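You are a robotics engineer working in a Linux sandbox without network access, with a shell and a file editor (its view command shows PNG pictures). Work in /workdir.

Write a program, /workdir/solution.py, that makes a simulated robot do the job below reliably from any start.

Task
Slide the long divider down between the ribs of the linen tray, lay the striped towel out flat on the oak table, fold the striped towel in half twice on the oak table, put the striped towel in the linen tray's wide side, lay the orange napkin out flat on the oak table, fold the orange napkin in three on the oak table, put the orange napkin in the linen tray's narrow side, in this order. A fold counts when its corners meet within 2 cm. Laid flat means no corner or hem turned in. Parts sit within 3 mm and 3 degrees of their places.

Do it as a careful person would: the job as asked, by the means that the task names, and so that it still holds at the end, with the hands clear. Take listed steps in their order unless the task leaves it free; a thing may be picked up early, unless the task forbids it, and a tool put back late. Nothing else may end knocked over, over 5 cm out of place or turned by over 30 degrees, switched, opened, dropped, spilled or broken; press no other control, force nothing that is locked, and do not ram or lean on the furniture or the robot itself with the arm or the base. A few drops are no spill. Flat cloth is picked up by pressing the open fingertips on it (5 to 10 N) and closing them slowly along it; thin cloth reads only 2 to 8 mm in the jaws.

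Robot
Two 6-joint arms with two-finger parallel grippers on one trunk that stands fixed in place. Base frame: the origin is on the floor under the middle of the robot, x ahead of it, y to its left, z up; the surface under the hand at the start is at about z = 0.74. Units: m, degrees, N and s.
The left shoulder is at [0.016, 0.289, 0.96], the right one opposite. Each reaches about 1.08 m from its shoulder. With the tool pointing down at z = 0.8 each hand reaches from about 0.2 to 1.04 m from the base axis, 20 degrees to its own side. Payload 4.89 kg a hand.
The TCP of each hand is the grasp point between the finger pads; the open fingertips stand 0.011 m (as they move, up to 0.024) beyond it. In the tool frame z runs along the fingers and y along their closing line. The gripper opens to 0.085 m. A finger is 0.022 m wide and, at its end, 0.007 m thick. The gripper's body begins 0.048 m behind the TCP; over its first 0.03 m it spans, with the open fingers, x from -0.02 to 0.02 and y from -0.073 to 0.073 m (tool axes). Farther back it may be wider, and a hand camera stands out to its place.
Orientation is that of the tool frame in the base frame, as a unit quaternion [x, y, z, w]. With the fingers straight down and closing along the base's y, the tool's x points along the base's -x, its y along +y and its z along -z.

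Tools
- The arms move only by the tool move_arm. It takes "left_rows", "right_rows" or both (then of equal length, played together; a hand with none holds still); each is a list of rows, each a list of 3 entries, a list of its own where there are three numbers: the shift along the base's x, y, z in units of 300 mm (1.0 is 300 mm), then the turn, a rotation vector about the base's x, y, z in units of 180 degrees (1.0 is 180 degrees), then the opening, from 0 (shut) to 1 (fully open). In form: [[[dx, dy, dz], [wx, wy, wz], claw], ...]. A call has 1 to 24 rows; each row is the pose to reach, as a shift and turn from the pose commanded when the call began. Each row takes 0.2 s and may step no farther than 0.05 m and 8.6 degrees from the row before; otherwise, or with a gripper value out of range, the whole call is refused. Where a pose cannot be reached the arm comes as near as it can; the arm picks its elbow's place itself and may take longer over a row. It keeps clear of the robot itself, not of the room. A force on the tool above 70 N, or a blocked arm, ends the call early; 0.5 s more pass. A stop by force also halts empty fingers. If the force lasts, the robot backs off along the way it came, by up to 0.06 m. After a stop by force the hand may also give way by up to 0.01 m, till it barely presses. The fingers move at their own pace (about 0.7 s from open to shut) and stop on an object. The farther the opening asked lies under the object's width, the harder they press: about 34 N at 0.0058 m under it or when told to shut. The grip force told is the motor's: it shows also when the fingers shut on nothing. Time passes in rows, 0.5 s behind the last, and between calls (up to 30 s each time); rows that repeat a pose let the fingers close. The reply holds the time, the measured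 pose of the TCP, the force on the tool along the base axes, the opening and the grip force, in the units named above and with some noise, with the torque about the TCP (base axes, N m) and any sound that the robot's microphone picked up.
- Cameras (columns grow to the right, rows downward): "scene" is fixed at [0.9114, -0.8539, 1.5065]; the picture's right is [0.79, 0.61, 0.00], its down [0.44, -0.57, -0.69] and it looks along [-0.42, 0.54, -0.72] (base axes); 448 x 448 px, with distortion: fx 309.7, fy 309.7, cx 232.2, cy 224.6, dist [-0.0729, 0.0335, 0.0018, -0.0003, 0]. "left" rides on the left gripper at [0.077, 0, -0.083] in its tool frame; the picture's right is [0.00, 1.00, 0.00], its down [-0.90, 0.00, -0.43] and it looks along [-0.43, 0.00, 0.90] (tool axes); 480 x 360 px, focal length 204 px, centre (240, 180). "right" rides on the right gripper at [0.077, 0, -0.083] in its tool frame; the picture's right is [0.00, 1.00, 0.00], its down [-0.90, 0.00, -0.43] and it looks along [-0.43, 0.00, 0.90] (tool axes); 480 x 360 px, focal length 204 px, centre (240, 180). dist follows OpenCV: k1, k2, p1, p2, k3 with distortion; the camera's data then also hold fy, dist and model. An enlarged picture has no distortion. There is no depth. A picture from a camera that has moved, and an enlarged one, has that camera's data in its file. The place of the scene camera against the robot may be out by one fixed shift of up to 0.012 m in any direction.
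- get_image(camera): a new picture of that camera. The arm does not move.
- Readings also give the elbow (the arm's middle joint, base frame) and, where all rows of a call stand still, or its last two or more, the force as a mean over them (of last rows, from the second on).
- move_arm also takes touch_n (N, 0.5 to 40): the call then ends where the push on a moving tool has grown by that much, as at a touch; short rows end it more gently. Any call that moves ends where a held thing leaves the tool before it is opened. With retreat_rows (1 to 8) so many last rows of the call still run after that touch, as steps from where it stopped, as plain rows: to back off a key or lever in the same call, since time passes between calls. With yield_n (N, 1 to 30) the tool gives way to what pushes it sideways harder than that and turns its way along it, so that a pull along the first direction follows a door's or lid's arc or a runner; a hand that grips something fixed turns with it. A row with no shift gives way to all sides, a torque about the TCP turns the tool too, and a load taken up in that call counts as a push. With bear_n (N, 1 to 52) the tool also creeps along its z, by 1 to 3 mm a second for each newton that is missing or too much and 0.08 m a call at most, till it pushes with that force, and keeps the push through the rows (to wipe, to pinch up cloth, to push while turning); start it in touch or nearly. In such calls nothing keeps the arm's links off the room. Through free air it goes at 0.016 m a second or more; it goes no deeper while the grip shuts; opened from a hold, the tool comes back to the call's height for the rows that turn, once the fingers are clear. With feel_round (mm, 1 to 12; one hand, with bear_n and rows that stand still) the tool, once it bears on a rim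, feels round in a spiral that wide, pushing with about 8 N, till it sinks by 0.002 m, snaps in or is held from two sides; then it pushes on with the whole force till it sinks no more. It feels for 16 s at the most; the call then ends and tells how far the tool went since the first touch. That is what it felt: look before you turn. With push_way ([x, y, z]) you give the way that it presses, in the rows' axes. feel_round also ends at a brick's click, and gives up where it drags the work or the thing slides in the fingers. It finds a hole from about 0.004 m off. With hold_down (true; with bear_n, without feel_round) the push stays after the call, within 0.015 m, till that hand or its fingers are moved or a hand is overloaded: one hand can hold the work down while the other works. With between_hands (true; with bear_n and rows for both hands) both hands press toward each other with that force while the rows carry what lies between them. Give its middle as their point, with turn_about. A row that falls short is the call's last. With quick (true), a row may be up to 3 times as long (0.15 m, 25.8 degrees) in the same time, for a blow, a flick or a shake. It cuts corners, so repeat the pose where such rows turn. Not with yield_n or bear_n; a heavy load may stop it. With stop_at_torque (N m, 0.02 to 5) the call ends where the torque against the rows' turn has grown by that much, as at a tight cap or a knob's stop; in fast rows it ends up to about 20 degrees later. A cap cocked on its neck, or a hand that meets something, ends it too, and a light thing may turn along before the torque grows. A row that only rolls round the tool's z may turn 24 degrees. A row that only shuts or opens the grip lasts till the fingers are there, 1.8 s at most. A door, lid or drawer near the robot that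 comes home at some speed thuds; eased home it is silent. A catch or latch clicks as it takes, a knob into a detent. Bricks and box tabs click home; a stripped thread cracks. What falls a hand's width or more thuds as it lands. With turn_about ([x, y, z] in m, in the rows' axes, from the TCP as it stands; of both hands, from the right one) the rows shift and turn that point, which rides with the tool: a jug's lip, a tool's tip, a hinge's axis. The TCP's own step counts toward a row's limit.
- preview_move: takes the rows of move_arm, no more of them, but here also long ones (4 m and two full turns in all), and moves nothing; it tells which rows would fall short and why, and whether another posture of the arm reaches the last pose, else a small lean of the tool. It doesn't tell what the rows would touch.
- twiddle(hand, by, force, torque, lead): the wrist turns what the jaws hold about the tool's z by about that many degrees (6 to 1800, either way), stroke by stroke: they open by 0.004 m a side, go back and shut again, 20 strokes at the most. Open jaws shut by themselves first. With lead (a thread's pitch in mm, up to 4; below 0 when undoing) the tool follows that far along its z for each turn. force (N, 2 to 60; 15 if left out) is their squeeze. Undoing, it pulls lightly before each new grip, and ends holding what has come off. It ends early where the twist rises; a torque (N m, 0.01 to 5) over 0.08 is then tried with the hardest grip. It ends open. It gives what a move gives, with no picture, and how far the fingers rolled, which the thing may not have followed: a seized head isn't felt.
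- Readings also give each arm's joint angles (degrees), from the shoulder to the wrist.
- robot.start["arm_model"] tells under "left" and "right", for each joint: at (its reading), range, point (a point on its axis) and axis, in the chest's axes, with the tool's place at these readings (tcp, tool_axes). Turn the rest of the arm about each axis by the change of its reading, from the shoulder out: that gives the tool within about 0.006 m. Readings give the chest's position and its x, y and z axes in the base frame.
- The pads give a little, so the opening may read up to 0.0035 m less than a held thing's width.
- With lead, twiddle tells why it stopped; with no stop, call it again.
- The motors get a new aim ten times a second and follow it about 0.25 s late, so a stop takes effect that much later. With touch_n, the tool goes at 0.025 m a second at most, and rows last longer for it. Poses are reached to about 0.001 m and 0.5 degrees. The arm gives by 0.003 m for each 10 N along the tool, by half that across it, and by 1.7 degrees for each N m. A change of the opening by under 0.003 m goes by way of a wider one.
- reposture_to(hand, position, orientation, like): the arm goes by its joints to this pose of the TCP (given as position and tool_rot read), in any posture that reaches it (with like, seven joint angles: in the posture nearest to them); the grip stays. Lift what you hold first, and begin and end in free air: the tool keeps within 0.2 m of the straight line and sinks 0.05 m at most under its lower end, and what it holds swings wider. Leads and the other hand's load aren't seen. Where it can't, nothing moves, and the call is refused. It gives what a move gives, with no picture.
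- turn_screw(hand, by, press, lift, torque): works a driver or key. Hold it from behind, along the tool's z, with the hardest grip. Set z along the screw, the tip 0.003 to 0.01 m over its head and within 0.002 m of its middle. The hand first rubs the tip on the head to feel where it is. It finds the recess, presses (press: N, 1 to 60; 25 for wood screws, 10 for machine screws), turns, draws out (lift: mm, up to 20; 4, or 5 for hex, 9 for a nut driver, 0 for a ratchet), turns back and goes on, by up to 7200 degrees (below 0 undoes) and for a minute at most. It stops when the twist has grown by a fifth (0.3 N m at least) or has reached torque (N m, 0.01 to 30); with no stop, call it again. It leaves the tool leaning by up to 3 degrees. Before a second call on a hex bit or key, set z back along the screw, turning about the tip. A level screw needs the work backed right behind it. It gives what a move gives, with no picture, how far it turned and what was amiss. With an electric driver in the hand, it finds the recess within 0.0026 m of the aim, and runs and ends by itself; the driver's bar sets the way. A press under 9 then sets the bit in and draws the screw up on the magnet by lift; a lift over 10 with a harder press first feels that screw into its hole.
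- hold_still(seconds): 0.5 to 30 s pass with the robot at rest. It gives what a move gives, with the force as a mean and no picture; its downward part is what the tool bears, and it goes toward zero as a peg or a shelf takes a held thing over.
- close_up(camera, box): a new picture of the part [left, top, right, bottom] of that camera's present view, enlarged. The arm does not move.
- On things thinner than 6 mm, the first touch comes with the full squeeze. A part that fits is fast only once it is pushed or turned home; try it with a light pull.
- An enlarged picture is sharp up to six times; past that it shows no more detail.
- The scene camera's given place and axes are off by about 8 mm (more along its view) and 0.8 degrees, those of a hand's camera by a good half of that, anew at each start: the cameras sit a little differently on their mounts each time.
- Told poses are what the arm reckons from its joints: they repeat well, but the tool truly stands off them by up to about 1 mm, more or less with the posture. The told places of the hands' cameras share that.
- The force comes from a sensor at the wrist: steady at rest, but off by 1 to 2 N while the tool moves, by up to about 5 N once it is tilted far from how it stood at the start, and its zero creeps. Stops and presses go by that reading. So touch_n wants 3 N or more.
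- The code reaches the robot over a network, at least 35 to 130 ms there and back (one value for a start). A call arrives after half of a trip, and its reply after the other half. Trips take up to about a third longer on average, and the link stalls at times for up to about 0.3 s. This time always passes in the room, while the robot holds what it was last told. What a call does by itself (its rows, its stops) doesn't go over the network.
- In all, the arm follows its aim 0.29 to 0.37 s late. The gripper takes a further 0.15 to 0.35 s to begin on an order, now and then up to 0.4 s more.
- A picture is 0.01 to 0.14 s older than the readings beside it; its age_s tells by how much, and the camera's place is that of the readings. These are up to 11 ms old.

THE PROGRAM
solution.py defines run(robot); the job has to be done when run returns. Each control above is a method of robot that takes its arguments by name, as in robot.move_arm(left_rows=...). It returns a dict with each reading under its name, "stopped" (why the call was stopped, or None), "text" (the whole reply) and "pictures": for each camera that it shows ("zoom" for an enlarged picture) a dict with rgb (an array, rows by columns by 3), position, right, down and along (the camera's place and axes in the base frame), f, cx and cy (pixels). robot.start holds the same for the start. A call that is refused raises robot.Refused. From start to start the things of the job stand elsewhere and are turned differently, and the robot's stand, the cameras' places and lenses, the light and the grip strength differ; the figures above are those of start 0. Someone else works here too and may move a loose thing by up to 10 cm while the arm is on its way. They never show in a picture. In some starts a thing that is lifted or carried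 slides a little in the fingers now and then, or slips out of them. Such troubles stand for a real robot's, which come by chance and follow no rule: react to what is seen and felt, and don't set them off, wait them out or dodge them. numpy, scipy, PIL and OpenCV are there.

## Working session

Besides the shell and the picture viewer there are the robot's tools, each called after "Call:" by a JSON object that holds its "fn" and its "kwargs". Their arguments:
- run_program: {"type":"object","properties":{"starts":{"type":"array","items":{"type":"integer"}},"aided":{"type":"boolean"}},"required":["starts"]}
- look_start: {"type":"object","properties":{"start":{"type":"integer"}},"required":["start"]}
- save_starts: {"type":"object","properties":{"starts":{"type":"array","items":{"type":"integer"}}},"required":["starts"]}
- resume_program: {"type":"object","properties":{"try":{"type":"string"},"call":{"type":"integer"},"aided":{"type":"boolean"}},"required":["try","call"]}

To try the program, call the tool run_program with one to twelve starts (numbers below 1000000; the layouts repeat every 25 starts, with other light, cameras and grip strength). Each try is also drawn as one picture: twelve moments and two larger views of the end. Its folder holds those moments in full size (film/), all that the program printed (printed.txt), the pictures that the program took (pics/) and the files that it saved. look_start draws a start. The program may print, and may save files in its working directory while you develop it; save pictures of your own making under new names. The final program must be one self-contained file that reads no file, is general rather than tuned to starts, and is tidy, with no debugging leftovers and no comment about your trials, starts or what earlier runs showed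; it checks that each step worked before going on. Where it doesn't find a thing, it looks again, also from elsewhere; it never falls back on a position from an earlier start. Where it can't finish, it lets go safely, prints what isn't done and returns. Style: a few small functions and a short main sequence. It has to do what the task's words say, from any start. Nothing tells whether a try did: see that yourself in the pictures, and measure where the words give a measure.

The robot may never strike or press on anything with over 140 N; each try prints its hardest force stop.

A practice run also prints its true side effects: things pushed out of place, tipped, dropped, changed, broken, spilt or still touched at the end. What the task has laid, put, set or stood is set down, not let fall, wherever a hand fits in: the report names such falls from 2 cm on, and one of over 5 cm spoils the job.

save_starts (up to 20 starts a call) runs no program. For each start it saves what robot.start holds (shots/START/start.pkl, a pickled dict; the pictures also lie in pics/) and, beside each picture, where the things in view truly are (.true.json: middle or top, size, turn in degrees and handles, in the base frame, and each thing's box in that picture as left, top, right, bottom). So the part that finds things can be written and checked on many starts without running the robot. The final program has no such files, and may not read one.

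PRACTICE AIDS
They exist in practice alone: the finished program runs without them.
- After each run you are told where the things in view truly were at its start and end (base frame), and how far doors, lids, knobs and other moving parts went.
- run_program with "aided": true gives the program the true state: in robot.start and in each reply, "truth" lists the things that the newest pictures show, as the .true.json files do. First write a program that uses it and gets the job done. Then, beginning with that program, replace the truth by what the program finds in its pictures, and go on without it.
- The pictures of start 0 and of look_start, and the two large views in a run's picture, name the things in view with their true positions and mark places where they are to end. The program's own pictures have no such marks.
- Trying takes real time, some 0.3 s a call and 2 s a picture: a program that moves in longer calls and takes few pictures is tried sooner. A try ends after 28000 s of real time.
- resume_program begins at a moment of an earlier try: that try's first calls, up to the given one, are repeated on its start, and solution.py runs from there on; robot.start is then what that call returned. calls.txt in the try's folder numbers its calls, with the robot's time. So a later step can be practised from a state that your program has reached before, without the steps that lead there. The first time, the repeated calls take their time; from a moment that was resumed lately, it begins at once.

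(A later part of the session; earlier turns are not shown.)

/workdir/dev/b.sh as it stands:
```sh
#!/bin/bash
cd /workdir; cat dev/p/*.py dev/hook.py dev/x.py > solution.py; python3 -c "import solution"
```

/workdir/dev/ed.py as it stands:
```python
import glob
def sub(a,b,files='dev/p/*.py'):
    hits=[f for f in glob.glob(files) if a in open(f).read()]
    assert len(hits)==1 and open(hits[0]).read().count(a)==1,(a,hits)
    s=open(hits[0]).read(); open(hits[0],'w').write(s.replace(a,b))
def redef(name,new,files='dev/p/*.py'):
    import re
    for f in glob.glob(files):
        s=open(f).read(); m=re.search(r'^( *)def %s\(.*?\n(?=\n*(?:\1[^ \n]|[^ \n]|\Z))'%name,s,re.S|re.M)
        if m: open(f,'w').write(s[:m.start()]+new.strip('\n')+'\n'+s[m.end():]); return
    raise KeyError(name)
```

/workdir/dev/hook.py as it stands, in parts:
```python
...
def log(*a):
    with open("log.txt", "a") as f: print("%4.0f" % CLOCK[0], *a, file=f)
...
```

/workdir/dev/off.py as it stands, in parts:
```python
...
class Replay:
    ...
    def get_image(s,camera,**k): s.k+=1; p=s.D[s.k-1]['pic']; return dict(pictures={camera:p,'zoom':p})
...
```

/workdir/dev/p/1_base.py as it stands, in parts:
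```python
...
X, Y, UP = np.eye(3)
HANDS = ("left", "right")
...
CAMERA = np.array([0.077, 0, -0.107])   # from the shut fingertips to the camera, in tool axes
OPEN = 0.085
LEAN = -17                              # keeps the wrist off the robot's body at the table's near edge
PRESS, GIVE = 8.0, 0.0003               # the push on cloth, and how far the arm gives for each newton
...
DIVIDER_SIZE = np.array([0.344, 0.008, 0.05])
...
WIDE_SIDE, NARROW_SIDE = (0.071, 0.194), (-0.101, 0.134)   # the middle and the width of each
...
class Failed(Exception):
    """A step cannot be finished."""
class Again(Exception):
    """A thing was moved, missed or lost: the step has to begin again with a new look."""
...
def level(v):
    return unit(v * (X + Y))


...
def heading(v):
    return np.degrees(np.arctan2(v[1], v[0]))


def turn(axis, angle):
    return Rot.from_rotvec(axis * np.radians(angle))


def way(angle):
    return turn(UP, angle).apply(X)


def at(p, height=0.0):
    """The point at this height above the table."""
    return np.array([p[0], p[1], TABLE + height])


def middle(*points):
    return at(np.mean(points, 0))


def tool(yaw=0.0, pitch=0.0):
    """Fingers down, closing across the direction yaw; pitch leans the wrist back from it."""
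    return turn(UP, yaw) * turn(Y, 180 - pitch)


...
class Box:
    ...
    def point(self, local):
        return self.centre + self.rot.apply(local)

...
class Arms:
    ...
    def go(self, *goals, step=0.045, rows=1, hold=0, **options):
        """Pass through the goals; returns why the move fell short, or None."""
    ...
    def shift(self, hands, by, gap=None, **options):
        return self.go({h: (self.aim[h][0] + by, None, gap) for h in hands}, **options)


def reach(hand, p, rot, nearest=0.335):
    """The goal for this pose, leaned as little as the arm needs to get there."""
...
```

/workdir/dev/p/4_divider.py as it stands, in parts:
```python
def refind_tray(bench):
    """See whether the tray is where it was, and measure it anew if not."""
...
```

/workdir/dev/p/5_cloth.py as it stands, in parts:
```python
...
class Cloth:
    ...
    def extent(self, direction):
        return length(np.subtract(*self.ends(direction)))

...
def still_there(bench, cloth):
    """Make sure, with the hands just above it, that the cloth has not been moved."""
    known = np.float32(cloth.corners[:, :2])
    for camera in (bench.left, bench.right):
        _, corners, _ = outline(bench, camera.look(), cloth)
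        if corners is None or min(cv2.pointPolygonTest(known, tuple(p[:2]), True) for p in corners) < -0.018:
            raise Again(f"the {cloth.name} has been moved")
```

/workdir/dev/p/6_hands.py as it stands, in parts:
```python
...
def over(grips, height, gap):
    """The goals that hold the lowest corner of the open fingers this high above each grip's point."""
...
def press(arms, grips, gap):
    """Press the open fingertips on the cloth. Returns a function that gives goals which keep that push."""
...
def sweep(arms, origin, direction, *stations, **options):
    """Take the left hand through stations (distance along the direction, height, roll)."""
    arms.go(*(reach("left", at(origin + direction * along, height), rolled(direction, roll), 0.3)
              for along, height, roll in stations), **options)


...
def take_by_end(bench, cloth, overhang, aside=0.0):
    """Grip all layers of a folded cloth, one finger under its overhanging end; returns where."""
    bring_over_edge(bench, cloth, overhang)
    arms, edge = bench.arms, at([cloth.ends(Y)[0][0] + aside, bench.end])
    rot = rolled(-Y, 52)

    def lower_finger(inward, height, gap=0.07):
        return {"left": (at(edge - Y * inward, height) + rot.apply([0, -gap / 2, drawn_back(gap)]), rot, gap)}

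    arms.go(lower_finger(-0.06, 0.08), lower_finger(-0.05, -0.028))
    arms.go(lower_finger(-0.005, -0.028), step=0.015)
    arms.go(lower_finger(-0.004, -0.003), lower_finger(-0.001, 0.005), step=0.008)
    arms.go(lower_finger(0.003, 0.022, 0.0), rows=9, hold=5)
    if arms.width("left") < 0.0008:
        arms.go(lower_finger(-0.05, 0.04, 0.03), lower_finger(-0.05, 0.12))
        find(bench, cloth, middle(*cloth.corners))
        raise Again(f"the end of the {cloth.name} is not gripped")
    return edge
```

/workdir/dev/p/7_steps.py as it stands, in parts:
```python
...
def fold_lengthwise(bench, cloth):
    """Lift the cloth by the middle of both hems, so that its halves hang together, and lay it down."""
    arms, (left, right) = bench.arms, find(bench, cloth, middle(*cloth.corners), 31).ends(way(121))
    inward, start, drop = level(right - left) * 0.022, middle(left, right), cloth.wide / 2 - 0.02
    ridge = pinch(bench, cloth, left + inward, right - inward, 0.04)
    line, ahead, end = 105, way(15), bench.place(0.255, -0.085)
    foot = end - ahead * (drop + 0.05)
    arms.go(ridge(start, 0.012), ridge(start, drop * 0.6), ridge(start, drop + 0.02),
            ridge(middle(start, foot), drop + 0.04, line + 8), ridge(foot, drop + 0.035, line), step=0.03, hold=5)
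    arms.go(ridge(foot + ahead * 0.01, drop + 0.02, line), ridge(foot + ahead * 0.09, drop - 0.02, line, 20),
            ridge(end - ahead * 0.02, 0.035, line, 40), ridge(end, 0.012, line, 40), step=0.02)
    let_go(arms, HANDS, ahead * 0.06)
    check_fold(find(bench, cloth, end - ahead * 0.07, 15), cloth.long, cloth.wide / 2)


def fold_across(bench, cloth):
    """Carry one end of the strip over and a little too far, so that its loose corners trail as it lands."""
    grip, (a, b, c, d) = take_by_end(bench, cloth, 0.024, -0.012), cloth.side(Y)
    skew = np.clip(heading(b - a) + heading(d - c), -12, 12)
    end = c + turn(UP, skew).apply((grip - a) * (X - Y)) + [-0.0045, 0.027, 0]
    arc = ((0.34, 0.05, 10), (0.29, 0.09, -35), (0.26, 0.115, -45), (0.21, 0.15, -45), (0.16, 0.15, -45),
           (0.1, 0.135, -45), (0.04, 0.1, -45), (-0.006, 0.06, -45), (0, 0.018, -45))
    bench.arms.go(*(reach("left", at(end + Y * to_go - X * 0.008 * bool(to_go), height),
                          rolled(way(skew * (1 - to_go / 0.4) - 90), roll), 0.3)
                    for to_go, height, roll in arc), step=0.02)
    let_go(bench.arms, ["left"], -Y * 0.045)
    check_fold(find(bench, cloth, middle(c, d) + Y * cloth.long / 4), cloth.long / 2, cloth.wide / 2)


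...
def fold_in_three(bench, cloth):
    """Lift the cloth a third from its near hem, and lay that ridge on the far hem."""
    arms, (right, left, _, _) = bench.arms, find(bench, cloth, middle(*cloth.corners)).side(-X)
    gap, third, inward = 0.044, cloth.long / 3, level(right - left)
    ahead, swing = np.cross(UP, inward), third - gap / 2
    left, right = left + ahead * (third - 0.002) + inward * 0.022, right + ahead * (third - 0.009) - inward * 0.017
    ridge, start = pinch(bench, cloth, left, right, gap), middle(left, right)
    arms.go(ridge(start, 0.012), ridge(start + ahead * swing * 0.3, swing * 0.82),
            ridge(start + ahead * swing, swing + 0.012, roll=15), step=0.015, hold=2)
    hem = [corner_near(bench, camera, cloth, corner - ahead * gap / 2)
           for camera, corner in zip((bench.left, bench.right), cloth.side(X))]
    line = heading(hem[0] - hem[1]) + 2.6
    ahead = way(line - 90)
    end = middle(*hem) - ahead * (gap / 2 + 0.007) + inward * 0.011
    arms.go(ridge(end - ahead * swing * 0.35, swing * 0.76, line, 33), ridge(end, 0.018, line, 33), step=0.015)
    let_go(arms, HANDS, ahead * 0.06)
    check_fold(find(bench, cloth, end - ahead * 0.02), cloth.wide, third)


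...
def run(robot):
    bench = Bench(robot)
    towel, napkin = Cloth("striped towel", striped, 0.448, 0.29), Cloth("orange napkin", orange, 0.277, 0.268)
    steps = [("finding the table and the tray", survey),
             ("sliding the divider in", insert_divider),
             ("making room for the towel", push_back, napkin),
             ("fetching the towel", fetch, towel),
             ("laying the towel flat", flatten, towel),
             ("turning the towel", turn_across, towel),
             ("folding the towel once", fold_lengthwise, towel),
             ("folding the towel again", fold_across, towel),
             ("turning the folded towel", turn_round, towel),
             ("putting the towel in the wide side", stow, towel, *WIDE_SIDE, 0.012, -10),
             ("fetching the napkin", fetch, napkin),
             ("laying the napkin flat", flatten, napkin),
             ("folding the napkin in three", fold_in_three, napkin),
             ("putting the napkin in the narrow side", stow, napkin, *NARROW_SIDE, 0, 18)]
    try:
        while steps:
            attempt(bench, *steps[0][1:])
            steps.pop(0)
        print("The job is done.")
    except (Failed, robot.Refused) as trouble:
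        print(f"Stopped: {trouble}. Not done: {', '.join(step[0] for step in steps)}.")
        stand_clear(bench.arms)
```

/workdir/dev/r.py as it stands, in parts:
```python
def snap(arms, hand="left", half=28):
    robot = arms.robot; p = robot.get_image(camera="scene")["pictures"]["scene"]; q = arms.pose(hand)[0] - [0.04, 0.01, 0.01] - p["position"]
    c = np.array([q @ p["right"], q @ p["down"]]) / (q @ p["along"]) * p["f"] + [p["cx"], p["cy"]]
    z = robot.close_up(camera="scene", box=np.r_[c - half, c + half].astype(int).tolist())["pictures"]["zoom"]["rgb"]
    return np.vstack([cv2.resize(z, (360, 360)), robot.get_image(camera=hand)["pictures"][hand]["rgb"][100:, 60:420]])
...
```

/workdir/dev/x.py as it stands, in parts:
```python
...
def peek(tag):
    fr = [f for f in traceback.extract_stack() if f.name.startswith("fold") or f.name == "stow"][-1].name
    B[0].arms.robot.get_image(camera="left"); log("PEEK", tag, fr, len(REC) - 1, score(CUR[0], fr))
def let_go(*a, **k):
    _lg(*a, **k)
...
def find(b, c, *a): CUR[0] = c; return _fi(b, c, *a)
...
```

Call:
{"fn": "run_program", "kwargs": {"starts": [37,31,40,26], "aided": true}}

```text
start 37: the program ran to its end; ended at 543 s after 312 calls; force stops 0; side effects: none; picture: runs/061_start37/film.png
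truly, at the start (base frame, m): linen tray middle [0.663, 0.286, 0.762], turned -87.0 degrees; long divider middle [0.693, 0.541, 0.777], turned 6.0 degrees; striped towel middle [0.83, -0.32, 0.745], its own corners [[0.751, -0.178, 0.741], [0.747, -0.463, 0.741], [0.947, -0.46, 0.741], [0.922, -0.175, 0.741]], 49% lying open; oak table top [0.63, 0.12, 0.74], turned -90.0 degrees; linen tray's wide side top [0.659, 0.357, 0.745], turned -87.0 degrees; orange napkin middle [0.867, -0.046, 0.747], its own corners [[0.732, -0.075, 0.741], [0.987, -0.104, 0.741], [1.004, 0.028, 0.741], [0.741, 0.023, 0.741]], 46% lying open; linen tray's narrow side top [0.668, 0.185, 0.745], turned -87.0 degrees; divider stand middle [0.693, 0.541, 0.755], turned 6.0 degrees
truly, at the end (base frame, m): linen tray middle [0.663, 0.286, 0.762], turned -87.0 degrees; long divider middle [0.693, 0.541, 0.777], turned 6.0 degrees; striped towel middle [0.52, -0.21, 0.742], its own corners [[0.5, 0.057, 0.741], [0.291, -0.098, 0.741], [0.528, -0.467, 0.741], [0.758, -0.296, 0.741]], 94% lying open; oak table top [0.63, 0.12, 0.74], turned -90.0 degrees; linen tray's wide side top [0.659, 0.357, 0.745], turned -87.0 degrees; orange napkin middle [0.868, -0.053, 0.745], its own corners [[0.734, -0.073, 0.741], [0.993, -0.109, 0.741], [1.003, 0.028, 0.741], [0.739, 0.017, 0.741]], 52% lying open; linen tray's narrow side top [0.668, 0.185, 0.745], turned -87.0 degrees; folded yellow t-shirt middle [0.715, -0.655, 0.771], turned -89.0 degrees; folded yellow t-shirt middle [0.725, -0.651, 0.75], turned -91.0 degrees; teal t-shirt middle [0.439, -0.659, 0.773], its own corners (two of the hem, then the upper outer ends) [[0.484, -0.653, 0.743], [0.443, -0.647, 0.741], [0.392, -0.587, 0.741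], [0.458, -0.761, 0.741]], the middle of its top edge [0.385, -0.673, 0.747], 21% lying open
Stopped: x. Not done: folding the towel once, folding the towel again, turning the folded towel, putting the towel in the wide side, fetching the napkin, laying the napkin flat, folding the napkin in three, putting the napkin in the narrow side.

start 31: the program ran to its end; ended at 669 s after 329 calls; force stops 0; side effects: none; picture: runs/061_start31/film.png
truly, at the start (base frame, m): linen tray middle [0.73, 0.33, 0.762], turned -86.0 degrees; long divider middle [0.768, 0.616, 0.777], turned -11.0 degrees; striped towel middle [0.824, -0.284, 0.745], its own corners [[0.755, -0.138, 0.741], [0.735, -0.422, 0.741], [0.937, -0.428, 0.741], [0.922, -0.143, 0.741]], 49% lying open; oak table top [0.68, 0.17, 0.74], turned -90.0 degrees; linen tray's wide side top [0.725, 0.401, 0.745], turned -86.0 degrees; orange napkin middle [0.839, -0.003, 0.744], its own corners [[0.724, -0.08, 0.741], [0.972, 0.007, 0.741], [0.927, 0.129, 0.741], [0.694, 0.008, 0.741]], 52% lying open; linen tray's narrow side top [0.737, 0.229, 0.745], turned -86.0 degrees
truly, at the end (base frame, m): linen tray middle [0.73, 0.33, 0.762], turned -86.0 degrees; long divider middle [0.768, 0.616, 0.777], turned -11.0 degrees; striped towel middle [0.548, -0.184, 0.742], its own corners [[0.511, 0.083, 0.741], [0.302, -0.109, 0.741], [0.612, -0.429, 0.741], [0.774, -0.27, 0.741]], 91% lying open; oak table top [0.68, 0.17, 0.74], turned -90.0 degrees; linen tray's wide side top [0.725, 0.401, 0.745], turned -86.0 degrees; orange napkin middle [0.931, -0.012, 0.745], its own corners [[0.793, -0.049, 0.741], [1.054, -0.031, 0.741], [1.055, 0.084, 0.741], [0.8, 0.044, 0.741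]], 50% lying open; linen tray's narrow side top [0.737, 0.229, 0.745], turned -86.0 degrees; folded yellow t-shirt middle [0.765, -0.605, 0.771], turned -89.0 degrees; folded yellow t-shirt middle [0.775, -0.601, 0.75], turned -91.0 degrees; teal t-shirt middle [0.489, -0.609, 0.773], its own corners (two of the hem, then the upper outer ends) [[0.534, -0.603, 0.743], [0.493, -0.597, 0.741], [0.442, -0.537, 0.741], [0.508, -0.711, 0.741]], the middle of its top edge [0.435, -0.623, 0.747], 21% lying open
Stopped: x. Not done: folding the towel once, folding the towel again, turning the folded towel, putting the towel in the wide side, fetching the napkin, laying the napkin flat, folding the napkin in three, putting the napkin in the narrow side.

start 40: the program ran to its end; ended at 554 s after 320 calls; force stops 0; side effects: none; picture: runs/061_start40/film.png
truly, at the start (base frame, m): linen tray middle [0.715, 0.288, 0.762], turned -93.0 degrees; long divider middle [0.733, 0.567, 0.777], turned 6.0 degrees; striped towel middle [0.849, -0.331, 0.745], its own corners [[0.78, -0.185, 0.741], [0.757, -0.467, 0.741], [0.959, -0.478, 0.741], [0.95, -0.192, 0.741]], 49% lying open; oak table top [0.68, 0.12, 0.74], turned -90.0 degrees; linen tray's wide side top [0.718, 0.359, 0.745], turned -93.0 degrees; orange napkin middle [0.835, -0.08, 0.744], its own corners [[0.707, -0.131, 0.741], [0.967, -0.097, 0.741], [0.949, 0.03, 0.741], [0.695, -0.039, 0.741]], 52% lying open; linen tray's narrow side top [0.71, 0.187, 0.745], turned -93.0 degrees; divider stand middle [0.733, 0.567, 0.755], turned 6.0 degrees
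truly, at the end (base frame, m): linen tray middle [0.715, 0.288, 0.762], turned -93.0 degrees; long divider middle [0.733, 0.567, 0.777], turned 6.0 degrees; striped towel middle [0.58, -0.218, 0.743], its own corners [[0.556, 0.045, 0.743], [0.346, -0.109, 0.741], [0.611, -0.469, 0.741], [0.814, -0.31, 0.741]], 92% lying open; oak table top [0.68, 0.12, 0.74], turned -90.0 degrees; linen tray's wide side top [0.718, 0.359, 0.745], turned -93.0 degrees; orange napkin middle [0.928, -0.068, 0.743], its own corners [[0.786, -0.099, 0.741], [1.047, -0.114, 0.741], [1.065, 0.019, 0.741], [0.799, -0.01, 0.741]], 54% lying open; linen tray's narrow side top [0.71, 0.187, 0.745], turned -93.0 degrees; folded yellow t-shirt middle [0.765, -0.655, 0.771], turned -89.0 degrees; folded yellow t-shirt middle [0.775, -0.651, 0.75], turned -91.0 degrees; teal t-shirt middle [0.489, -0.659, 0.773], its own corners (two of the hem, then the upper outer ends) [[0.534, -0.653, 0.743], [0.493, -0.647, 0.741], [0.442, -0.587, 0.741], [0.508, -0.761, 0.741]], the middle of its top edge [0.435, -0.673, 0.747], 21% lying open
Stopped: x. Not done: folding the towel once, folding the towel again, turning the folded towel, putting the towel in the wide side, fetching the napkin, laying the napkin flat, folding the napkin in three, putting the napkin in the narrow side.

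start 26: the program ran to its end; ended at 605 s after 313 calls; force stops 0; side effects: none; picture: runs/061_start26/film.png
truly, at the start (base frame, m): linen tray middle [0.653, 0.242, 0.762], turned -90.0 degrees; long divider middle [0.712, 0.519, 0.777], turned 11.0 degrees; striped towel middle [0.779, -0.384, 0.745], its own corners [[0.71, -0.237, 0.741], [0.686, -0.52, 0.741], [0.887, -0.532, 0.741], [0.881, -0.245, 0.741]], 48% lying open; oak table top [0.63, 0.07, 0.74], turned -90.0 degrees; linen tray's wide side top [0.653, 0.313, 0.745], turned -90.0 degrees; orange napkin middle [0.841, -0.096, 0.744], its own corners [[0.729, -0.174, 0.741], [0.974, -0.082, 0.741], [0.927, 0.037, 0.741], [0.696, -0.088, 0.741]], 53% lying open; linen tray's narrow side top [0.654, 0.141, 0.745], turned -90.0 degrees
truly, at the end (base frame, m): linen tray middle [0.653, 0.242, 0.762], turned -90.0 degrees; long divider middle [0.712, 0.519, 0.777], turned 11.0 degrees; striped towel middle [0.491, -0.275, 0.742], its own corners [[0.451, -0.009, 0.742], [0.244, -0.194, 0.741], [0.536, -0.525, 0.741], [0.732, -0.356, 0.741]], 95% lying open; oak table top [0.63, 0.07, 0.74], turned -90.0 degrees; linen tray's wide side top [0.653, 0.313, 0.745], turned -90.0 degrees; orange napkin middle [0.884, -0.109, 0.744], its own corners [[0.75, -0.169, 0.742], [1.008, -0.117, 0.741], [1.001, -0.004, 0.741], [0.75, -0.064, 0.741]], 51% lying open; linen tray's narrow side top [0.654, 0.141, 0.745], turned -90.0 degrees; folded yellow t-shirt middle [0.715, -0.705, 0.771], turned -89.0 degrees; folded yellow t-shirt middle [0.725, -0.701, 0.75], turned -91.0 degrees; teal t-shirt middle [0.439, -0.709, 0.773], its own corners (two of the hem, then the upper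 outer ends) [[0.484, -0.703, 0.743], [0.443, -0.697, 0.741], [0.392, -0.637, 0.741], [0.458, -0.811, 0.741]], the middle of its top edge [0.385, -0.723, 0.747], 21% lying open
Stopped: x. Not done: folding the towel once, folding the towel again, turning the folded towel, putting the towel in the wide side, fetching the napkin, laying the napkin flat, folding the napkin in three, putting the napkin in the narrow side.
```

```bash
cd /workdir; grep -h 'EXC\|Error' runs/061*/log.txt; grep -h PIN runs/061*/log.txt | awk '{k=$3" "$4" "$5; a[k]=a[k]" | "$6$7$8; f=f" "$9} END{for(k in a) print k a[k]; print "z" f}' | sort; python3 -c "
import cv2,glob,numpy as np
a=np.vstack([cv2.imread(f) for f in sorted(glob.glob('runs/061*/snap.png'))]); cv2.imwrite('/tmp/a.png',(255*(a/255)**.7).astype('uint8'))"
```

```text
36 0 13 | [2.4,2.4][0,1][27,2] | [3.2,0.0][3,-11][26,2] | [2.4,2.8][-3,-27][11,11] | [0.0,2.5][9,-10][-4,10]
36 0 22 | [2.7,2.7][4,-3][27,39] | [1.9,2.6][-6,6][22,20] | [0.0,2.0][-3,6][17,36] | [0.0,2.1][11,-30][-7,20]
36 5 13 | [2.4,2.4][0,-7][26,18] | [2.9,1.9][2,5][27,33] | [2.4,2.4][-4,4][15,33] | [2.5,2.1][0,7][37,39]
36 5 22 | [2.7,2.4][1,1][28,38] | [2.6,2.6][-1,-14][25,54] | [2.4,2.0][-3,11][3,37] | [1.1,2.5][14,13][7,31]
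40 0 13 | [2.4,2.4][7,-1][27,2] | [2.6,1.9][5,6][26,14] | [2.0,2.8][0,3][41,39] | [2.5,2.9][1,2][39,40]
40 0 22 | [2.4,2.4][2,3][28,7] | [2.6,0.0][4,-11][36,4] | [2.8,2.0][-7,6][10,37] | [1.5,2.1][-3,-7][24,51]
40 5 13 | [2.4,2.4][4,0][28,3] | [2.6,2.6][2,-1][25,19] | [2.8,2.4][-6,1][19,31] | [2.5,2.5][5,-5][31,24]
40 5 22 | [2.4,2.4][6,3][22,6] | [2.6,3.8][3,-9][27,20] | [2.8,2.0][6,0][28,38] | [0.0,2.1][14,-2][12,10]
44 0 13 | [2.4,2.4][3,-1][41,42] | [2.6,2.6][0,1][42,40] | [2.8,2.4][0,5][29,38] | [0.0,2.1][13,-36][12,23]
44 0 22 | [2.4,2.4][5,3][31,40] | [2.6,2.6][8,-47][35,14] | [2.4,2.0][3,10][22,37] | [2.5,2.1][1,6][37,37]
44 5 13 | [2.4,2.4][10,-3][26,-1] | [2.6,2.6][3,-28][32,12] | [1.6,2.0][21,-1][9,40] | [2.9,2.5][0,-1][32,22]
44 5 22 | [2.4,2.4][3,0][26,12] | [2.6,2.6][2,-30][28,28] | [2.8,2.4][1,7][32,38] | [2.5,2.9][4,1][0,-3]
49 0 13 | [2.4,2.4][4,-1][26,19] | [2.6,2.6][3,1][27,20] | [2.0,2.4][-9,1][15,31] | [2.1,2.5][4,-37][-1,34]
49 0 22 | [2.4,2.4][3,2][30,24] | [2.6,2.6][7,-27][32,15] | [2.4,2.4][-3,37][31,12] | [2.5,2.1][-17,2][45,28]
49 5 13 | [2.4,2.4][1,-2][29,11] | [2.6,2.6][10,-6][28,16] | [2.0,2.4][-6,3][18,43] | [2.1,2.5][9,-33][6,8]
49 5 22 | [2.4,2.4][10,-6][26,37] | [2.6,2.6][2,-29][31,21] | [2.4,2.4][3,-47][11,63] | [2.5,2.5][-6,3][10,-3]
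z [283,293] [281,294] [281,290] [282,292] [278,270] [279,272] [281,275] [281,263] [277,267] [280,261] [280,257] [273,257] [278,253] [279,256] [280,257] [278,259] [281,293] [277,272] [280,272] [278,274] [276,275] [277,273] [284,266] [282,269] [284,266] [280,272] [287,269] [281,271] [287,242] [280,248] [280,234] [284,227] [286,293] [283,291] [281,293] [283,292] [273,291] [274,291] [272,294] [270,286] [261,290] [268,293] [260,289] [269,267] [269,274] [282,258] [269,281] [260,287] [290,292] [292,293] [286,277] [283,275] [277,280] [267,280] [267,261] [278,265] [269,269] [276,265] [274,266] [253,241] [250,251] [252,241] [259,245] [260,258]
```

View /tmp/a.png

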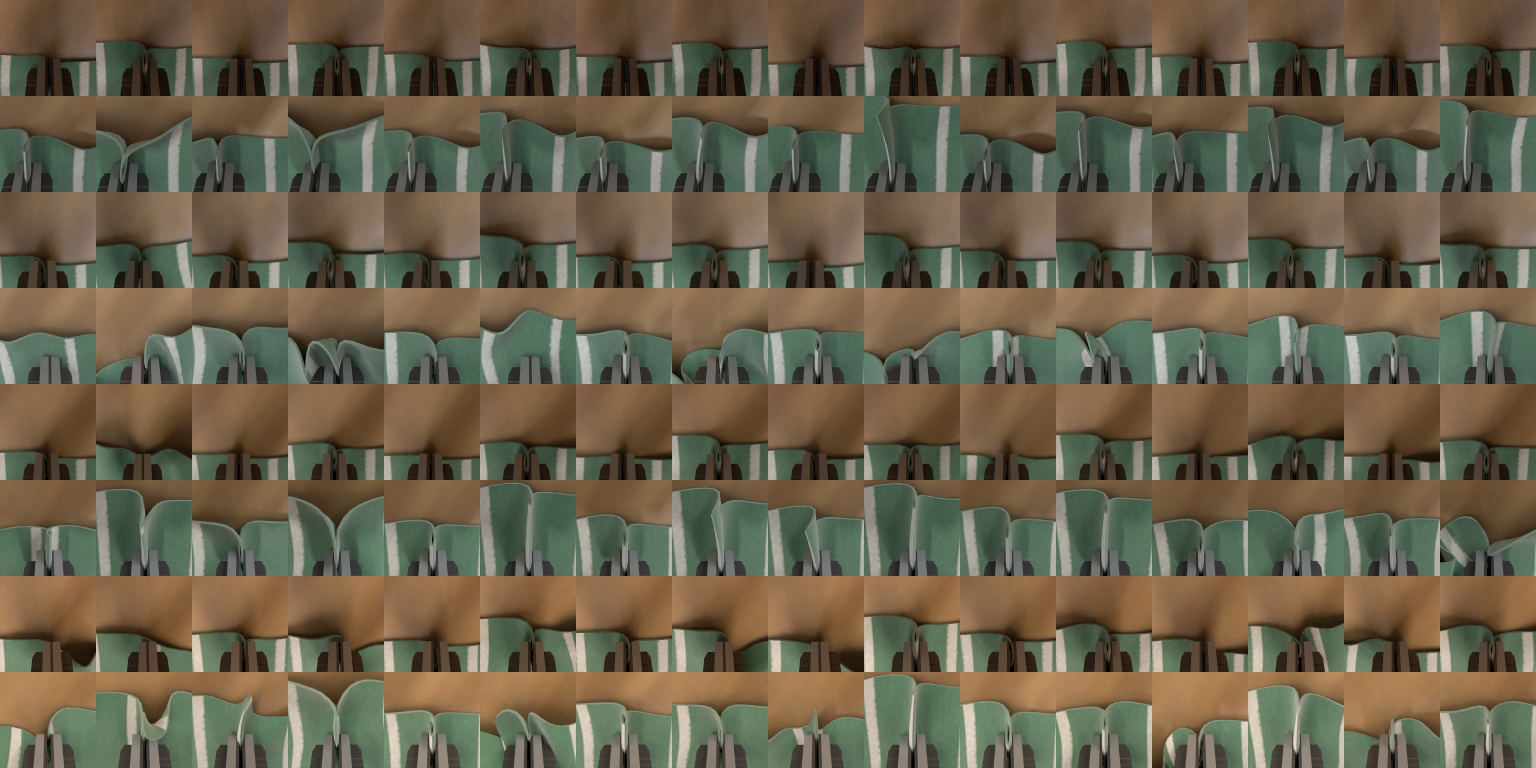

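```bash
cd /workdir; grep -h ' table ' runs/05[3-5]*/log.txt | awk '{gsub(/[][,]/," "); printf "%.0f/%.0f ", $3-$5*1000+390, $4-$6*1000-600}'; echo; awk '$1>=296 && $1<=353' runs/055_start28/log.txt | cut -c1-150; awk '$2>=318 && $2<=342' runs/055_start28/calls.txt | tr '\n' ';'; grep ' table ' runs/055_start28/log.txt; grep -l 'passed its limit' runs/0[45]*/log.txt | while read f; do echo $f $(grep -B1 -A1 'passed its limit' $f | cut -c1-28 | tr '\n' '|') $(grep -o 'limit at [0-9]*' $f); done | cut -c1-200
```

```text
-0/0 -8/-1 2/1 2/-2 3/-2 6/-0 -0/-2 1/1 -8/-1 1/-4 2/-2 3/-2 3/0 2/0 2/-0 2/0 1/-2 2/0 1/-0 1/1 3/1 -65/-1 1/0 3/-1 -1/-1 2/1 2/-2 2/-2 2/-2 -2/-3 -9/-2 3/-2 
 296 see 69 fold_lengthwise s [201,-106] sides [455,148,449,146] own [444,11,447,10] open 0.52 top 19 err [10,3,1,2]
 296 DONE fold_lengthwise E[[-9,-7],[2,-10]]
 315 see 70 bring_over_edge s [108,560] sides [448,148,450,148] own [447,11,449,9] open 0.53 top 19 err [9,3,2,2]
 327 see 71 bring_over_edge s [105,613] sides [452,150,452,148] own [447,12,450,10] open 0.52 top 19 err [11,4,2,1]
 334   ! stopped in row 5 (left hand): the force on the tool passed its limit at 90 N (the readings are from after the stop) CP
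 337 bite 2.4 over [21,27] [16,18]
 353 see 72 fold_across s [101,499] sides [230,156,221,148] own [12,12,13,10] open 0.26 top 28 err [12,6,2,1]
 353 DONE fold_across E[[3,9],[-2,-2],[10,1]]max13
209 318.3 s move_arm;210 320.2 s move_arm;211 321.3 s move_arm;212 322.2 s move_arm;213 323.3 s move_arm;214 324.4 s move_arm;215 327.1 s move_arm;216 327.2 s get_image;217 330.8 s move_arm;218 332.3 s move_arm;219 333.9 s move_arm;220 337.4 s move_arm;  37 table [240.9,720.2] [0.63, 0.12, 0.74] [0.657, 0.279, 0.762]
runs/053_start8/log.txt 466 PEEK pat stow 80 E[[-55| 477 ! stopped in row 1 (l| 484 see 82 stow s [720,508]|--| 582 see 88 pull_out o [310,| 589 ! stopped in row 13 (| 618 ! stopped in row 4 (l| 626 s
runs/055_start28/log.txt 327 see 71 bring_over_edge | 334 ! stopped in row 5 (l| 337 bite 2.4 over [21,27] [| limit at 90
```

```bash
cd /workdir; cp dev/x0.py dev/x.py; cat > /tmp/e.py <<'E'
exec(open('dev/ed.py').read())
redef('pinch','''
def pinch(bench, cloth, left, right, tilt):
    """Pinch up a ridge from left to right. Returns a function that gives goals for carrying the ridge.

    The ridge is carried a little slack and with its ends tilted up; pulled taut, the cloth hangs in flutes."""
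    arms, centre, line = bench.arms, middle(left, right), heading(left - right)
    grips = {**reach("left", left, tool(line - 180, 4)), **reach("right", right, tool(line, 4))}
    arms.go(over(grips, 0.07, PINCH), hold=2)
    still_there(bench, cloth)
    pressing = press(arms, grips, PINCH)
    arms.go(pressing(grips, 0.0), rows=8, hold=4)
    arms.shift(HANDS, UP * 0.007, hold=1)
    if min(map(arms.width, HANDS)) < 0.00165:
        arms.go(pressing(grips, 0.0), pressing(grips, PINCH + 0.015), rows=5, hold=2)
        arms.shift(HANDS, UP * 0.09)
        raise Again(f"the {cloth.name} is not pinched well")

    def carried(to, height, new_line=line, roll=0):
        spin, goals = turn(UP, new_line - line), {}
        for hand, (p, rot) in grips.items():
            p = at(to + spin.apply(p - centre - level(p - centre) * 0.001), height)
            goals.update(reach(hand, p, turn(way(new_line), roll) * spin * rot * turn(Y, tilt)))
        return goals
    return carried
''')
sub('''OPEN = 0.085
''','''OPEN, PINCH = 0.085, 0.046              # the widest opening, and that from which cloth is pinched
''')
sub('''    arms.go(lower_finger(-0.06, 0.08), lower_finger(-0.05, -0.028))
    arms.go(lower_finger(-0.005, -0.028), step=0.015)
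    arms.go(lower_finger(-0.004, -0.003), lower_finger(-0.001, 0.005), step=0.008)
''','''    low, wide = -overhang - 0.003, overhang + 0.046
    arms.go(lower_finger(-0.07, 0.08, wide), lower_finger(-0.06, low, wide), lower_finger(-0.02, low, wide))
    if arms.go(lower_finger(-0.006, low, wide), lower_finger(-0.0055, 0), touch_n=10):
        arms.go(lower_finger(-0.012, -0.01), lower_finger(-0.01, 0.003), step=0.008)
    arms.go(lower_finger(-0.001, 0.005))
''')
sub('level(right - left) * 0.022, middle(left, right), cloth.wide / 2 - 0.02','level(right - left) * 0.019, middle(left, right), cloth.wide / 2 - 0.02')
sub('right - inward, 0.04)','right - inward, 6)')
sub('[-0.0045, 0.027, 0]','[-0.001, 0.024, 0]')
sub('''    gap, third, inward = 0.044, cloth.long / 3, level(right - left)
    ahead, swing = np.cross(UP, inward), third - gap / 2
''','''    third, held, inward = cloth.long / 3, 0.022, level(right - left)
    ahead, swing = np.cross(UP, inward), third - held
''')
sub('pinch(bench, cloth, left, right, gap), middle','pinch(bench, cloth, left, right, 0), middle')
sub('corner - ahead * gap / 2)','corner - ahead * held)')
sub('ahead * (gap / 2 + 0.007) + inward * 0.011','ahead * (held - 0.001) + inward * 0.012')
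sub('heading(hem[0] - hem[1]) + 2.6','heading(hem[0] - hem[1]) + 3')
redef('stow','''
def stow(bench, cloth, side, width, overhang, aside, roll):
    """Let the folded cloth hang from one end, set its foot down at the tray's far wall and lay it in."""
    arms, tray = bench.arms, refind_tray(bench)
    edge, drop = take_by_end(bench, cloth, overhang, aside), cloth.extent(Y) - overhang
    end, along = at(tray.point([-0.1, side + aside * 0.6, 0])), tray.rot.apply(X)
    peek("grip")
    sweep(arms, edge, -Y, (0.02, 0.05, 15), (0.05, 0.09, roll - 20), (0.08, 0.16, roll - 15),
          (0.1, drop + 0.1, roll - 10), step=0.025)
    sweep(arms, end, along, (drop + 0.052, drop + 0.1, roll), step=0.03, hold=6)
    peek("over")
    sweep(arms, end, along, (drop + 0.052, drop + 0.022, roll), (drop - 0.053, drop - 0.018, roll),
          (0.04, 0.05, roll + 10), (0.015, 0.026, 28), (0, 0.024, 28), step=0.02)
    peek("held")
    let_go(arms, ["left"], -along * (overhang + 0.008))
    centre = at(tray.point(Y * side))
    spots = tray.rot.inv().apply(find(bench, cloth, centre).spots - centre)
    if (abs(spots[:, :2]) - [DIVIDER_SIZE[0] / 2, width / 2]).max() > 0.02:
        raise Failed(f"the {cloth.name} does not lie within its side of the tray")
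''')
sub('*WIDE_SIDE, 0.012','*WIDE_SIDE, 0.027, 0.012'); sub('*NARROW_SIDE, 0,','*NARROW_SIDE, 0.037, 0,')
sub('''B[0].arms.robot.get_image(camera="left"); log("PEEK"''','''B[0].arms.robot.get_image(camera="left"); log("PEEK"''','dev/x.py')
E
python3 /tmp/e.py; bash dev/b.sh
```

```text
(no output)
```

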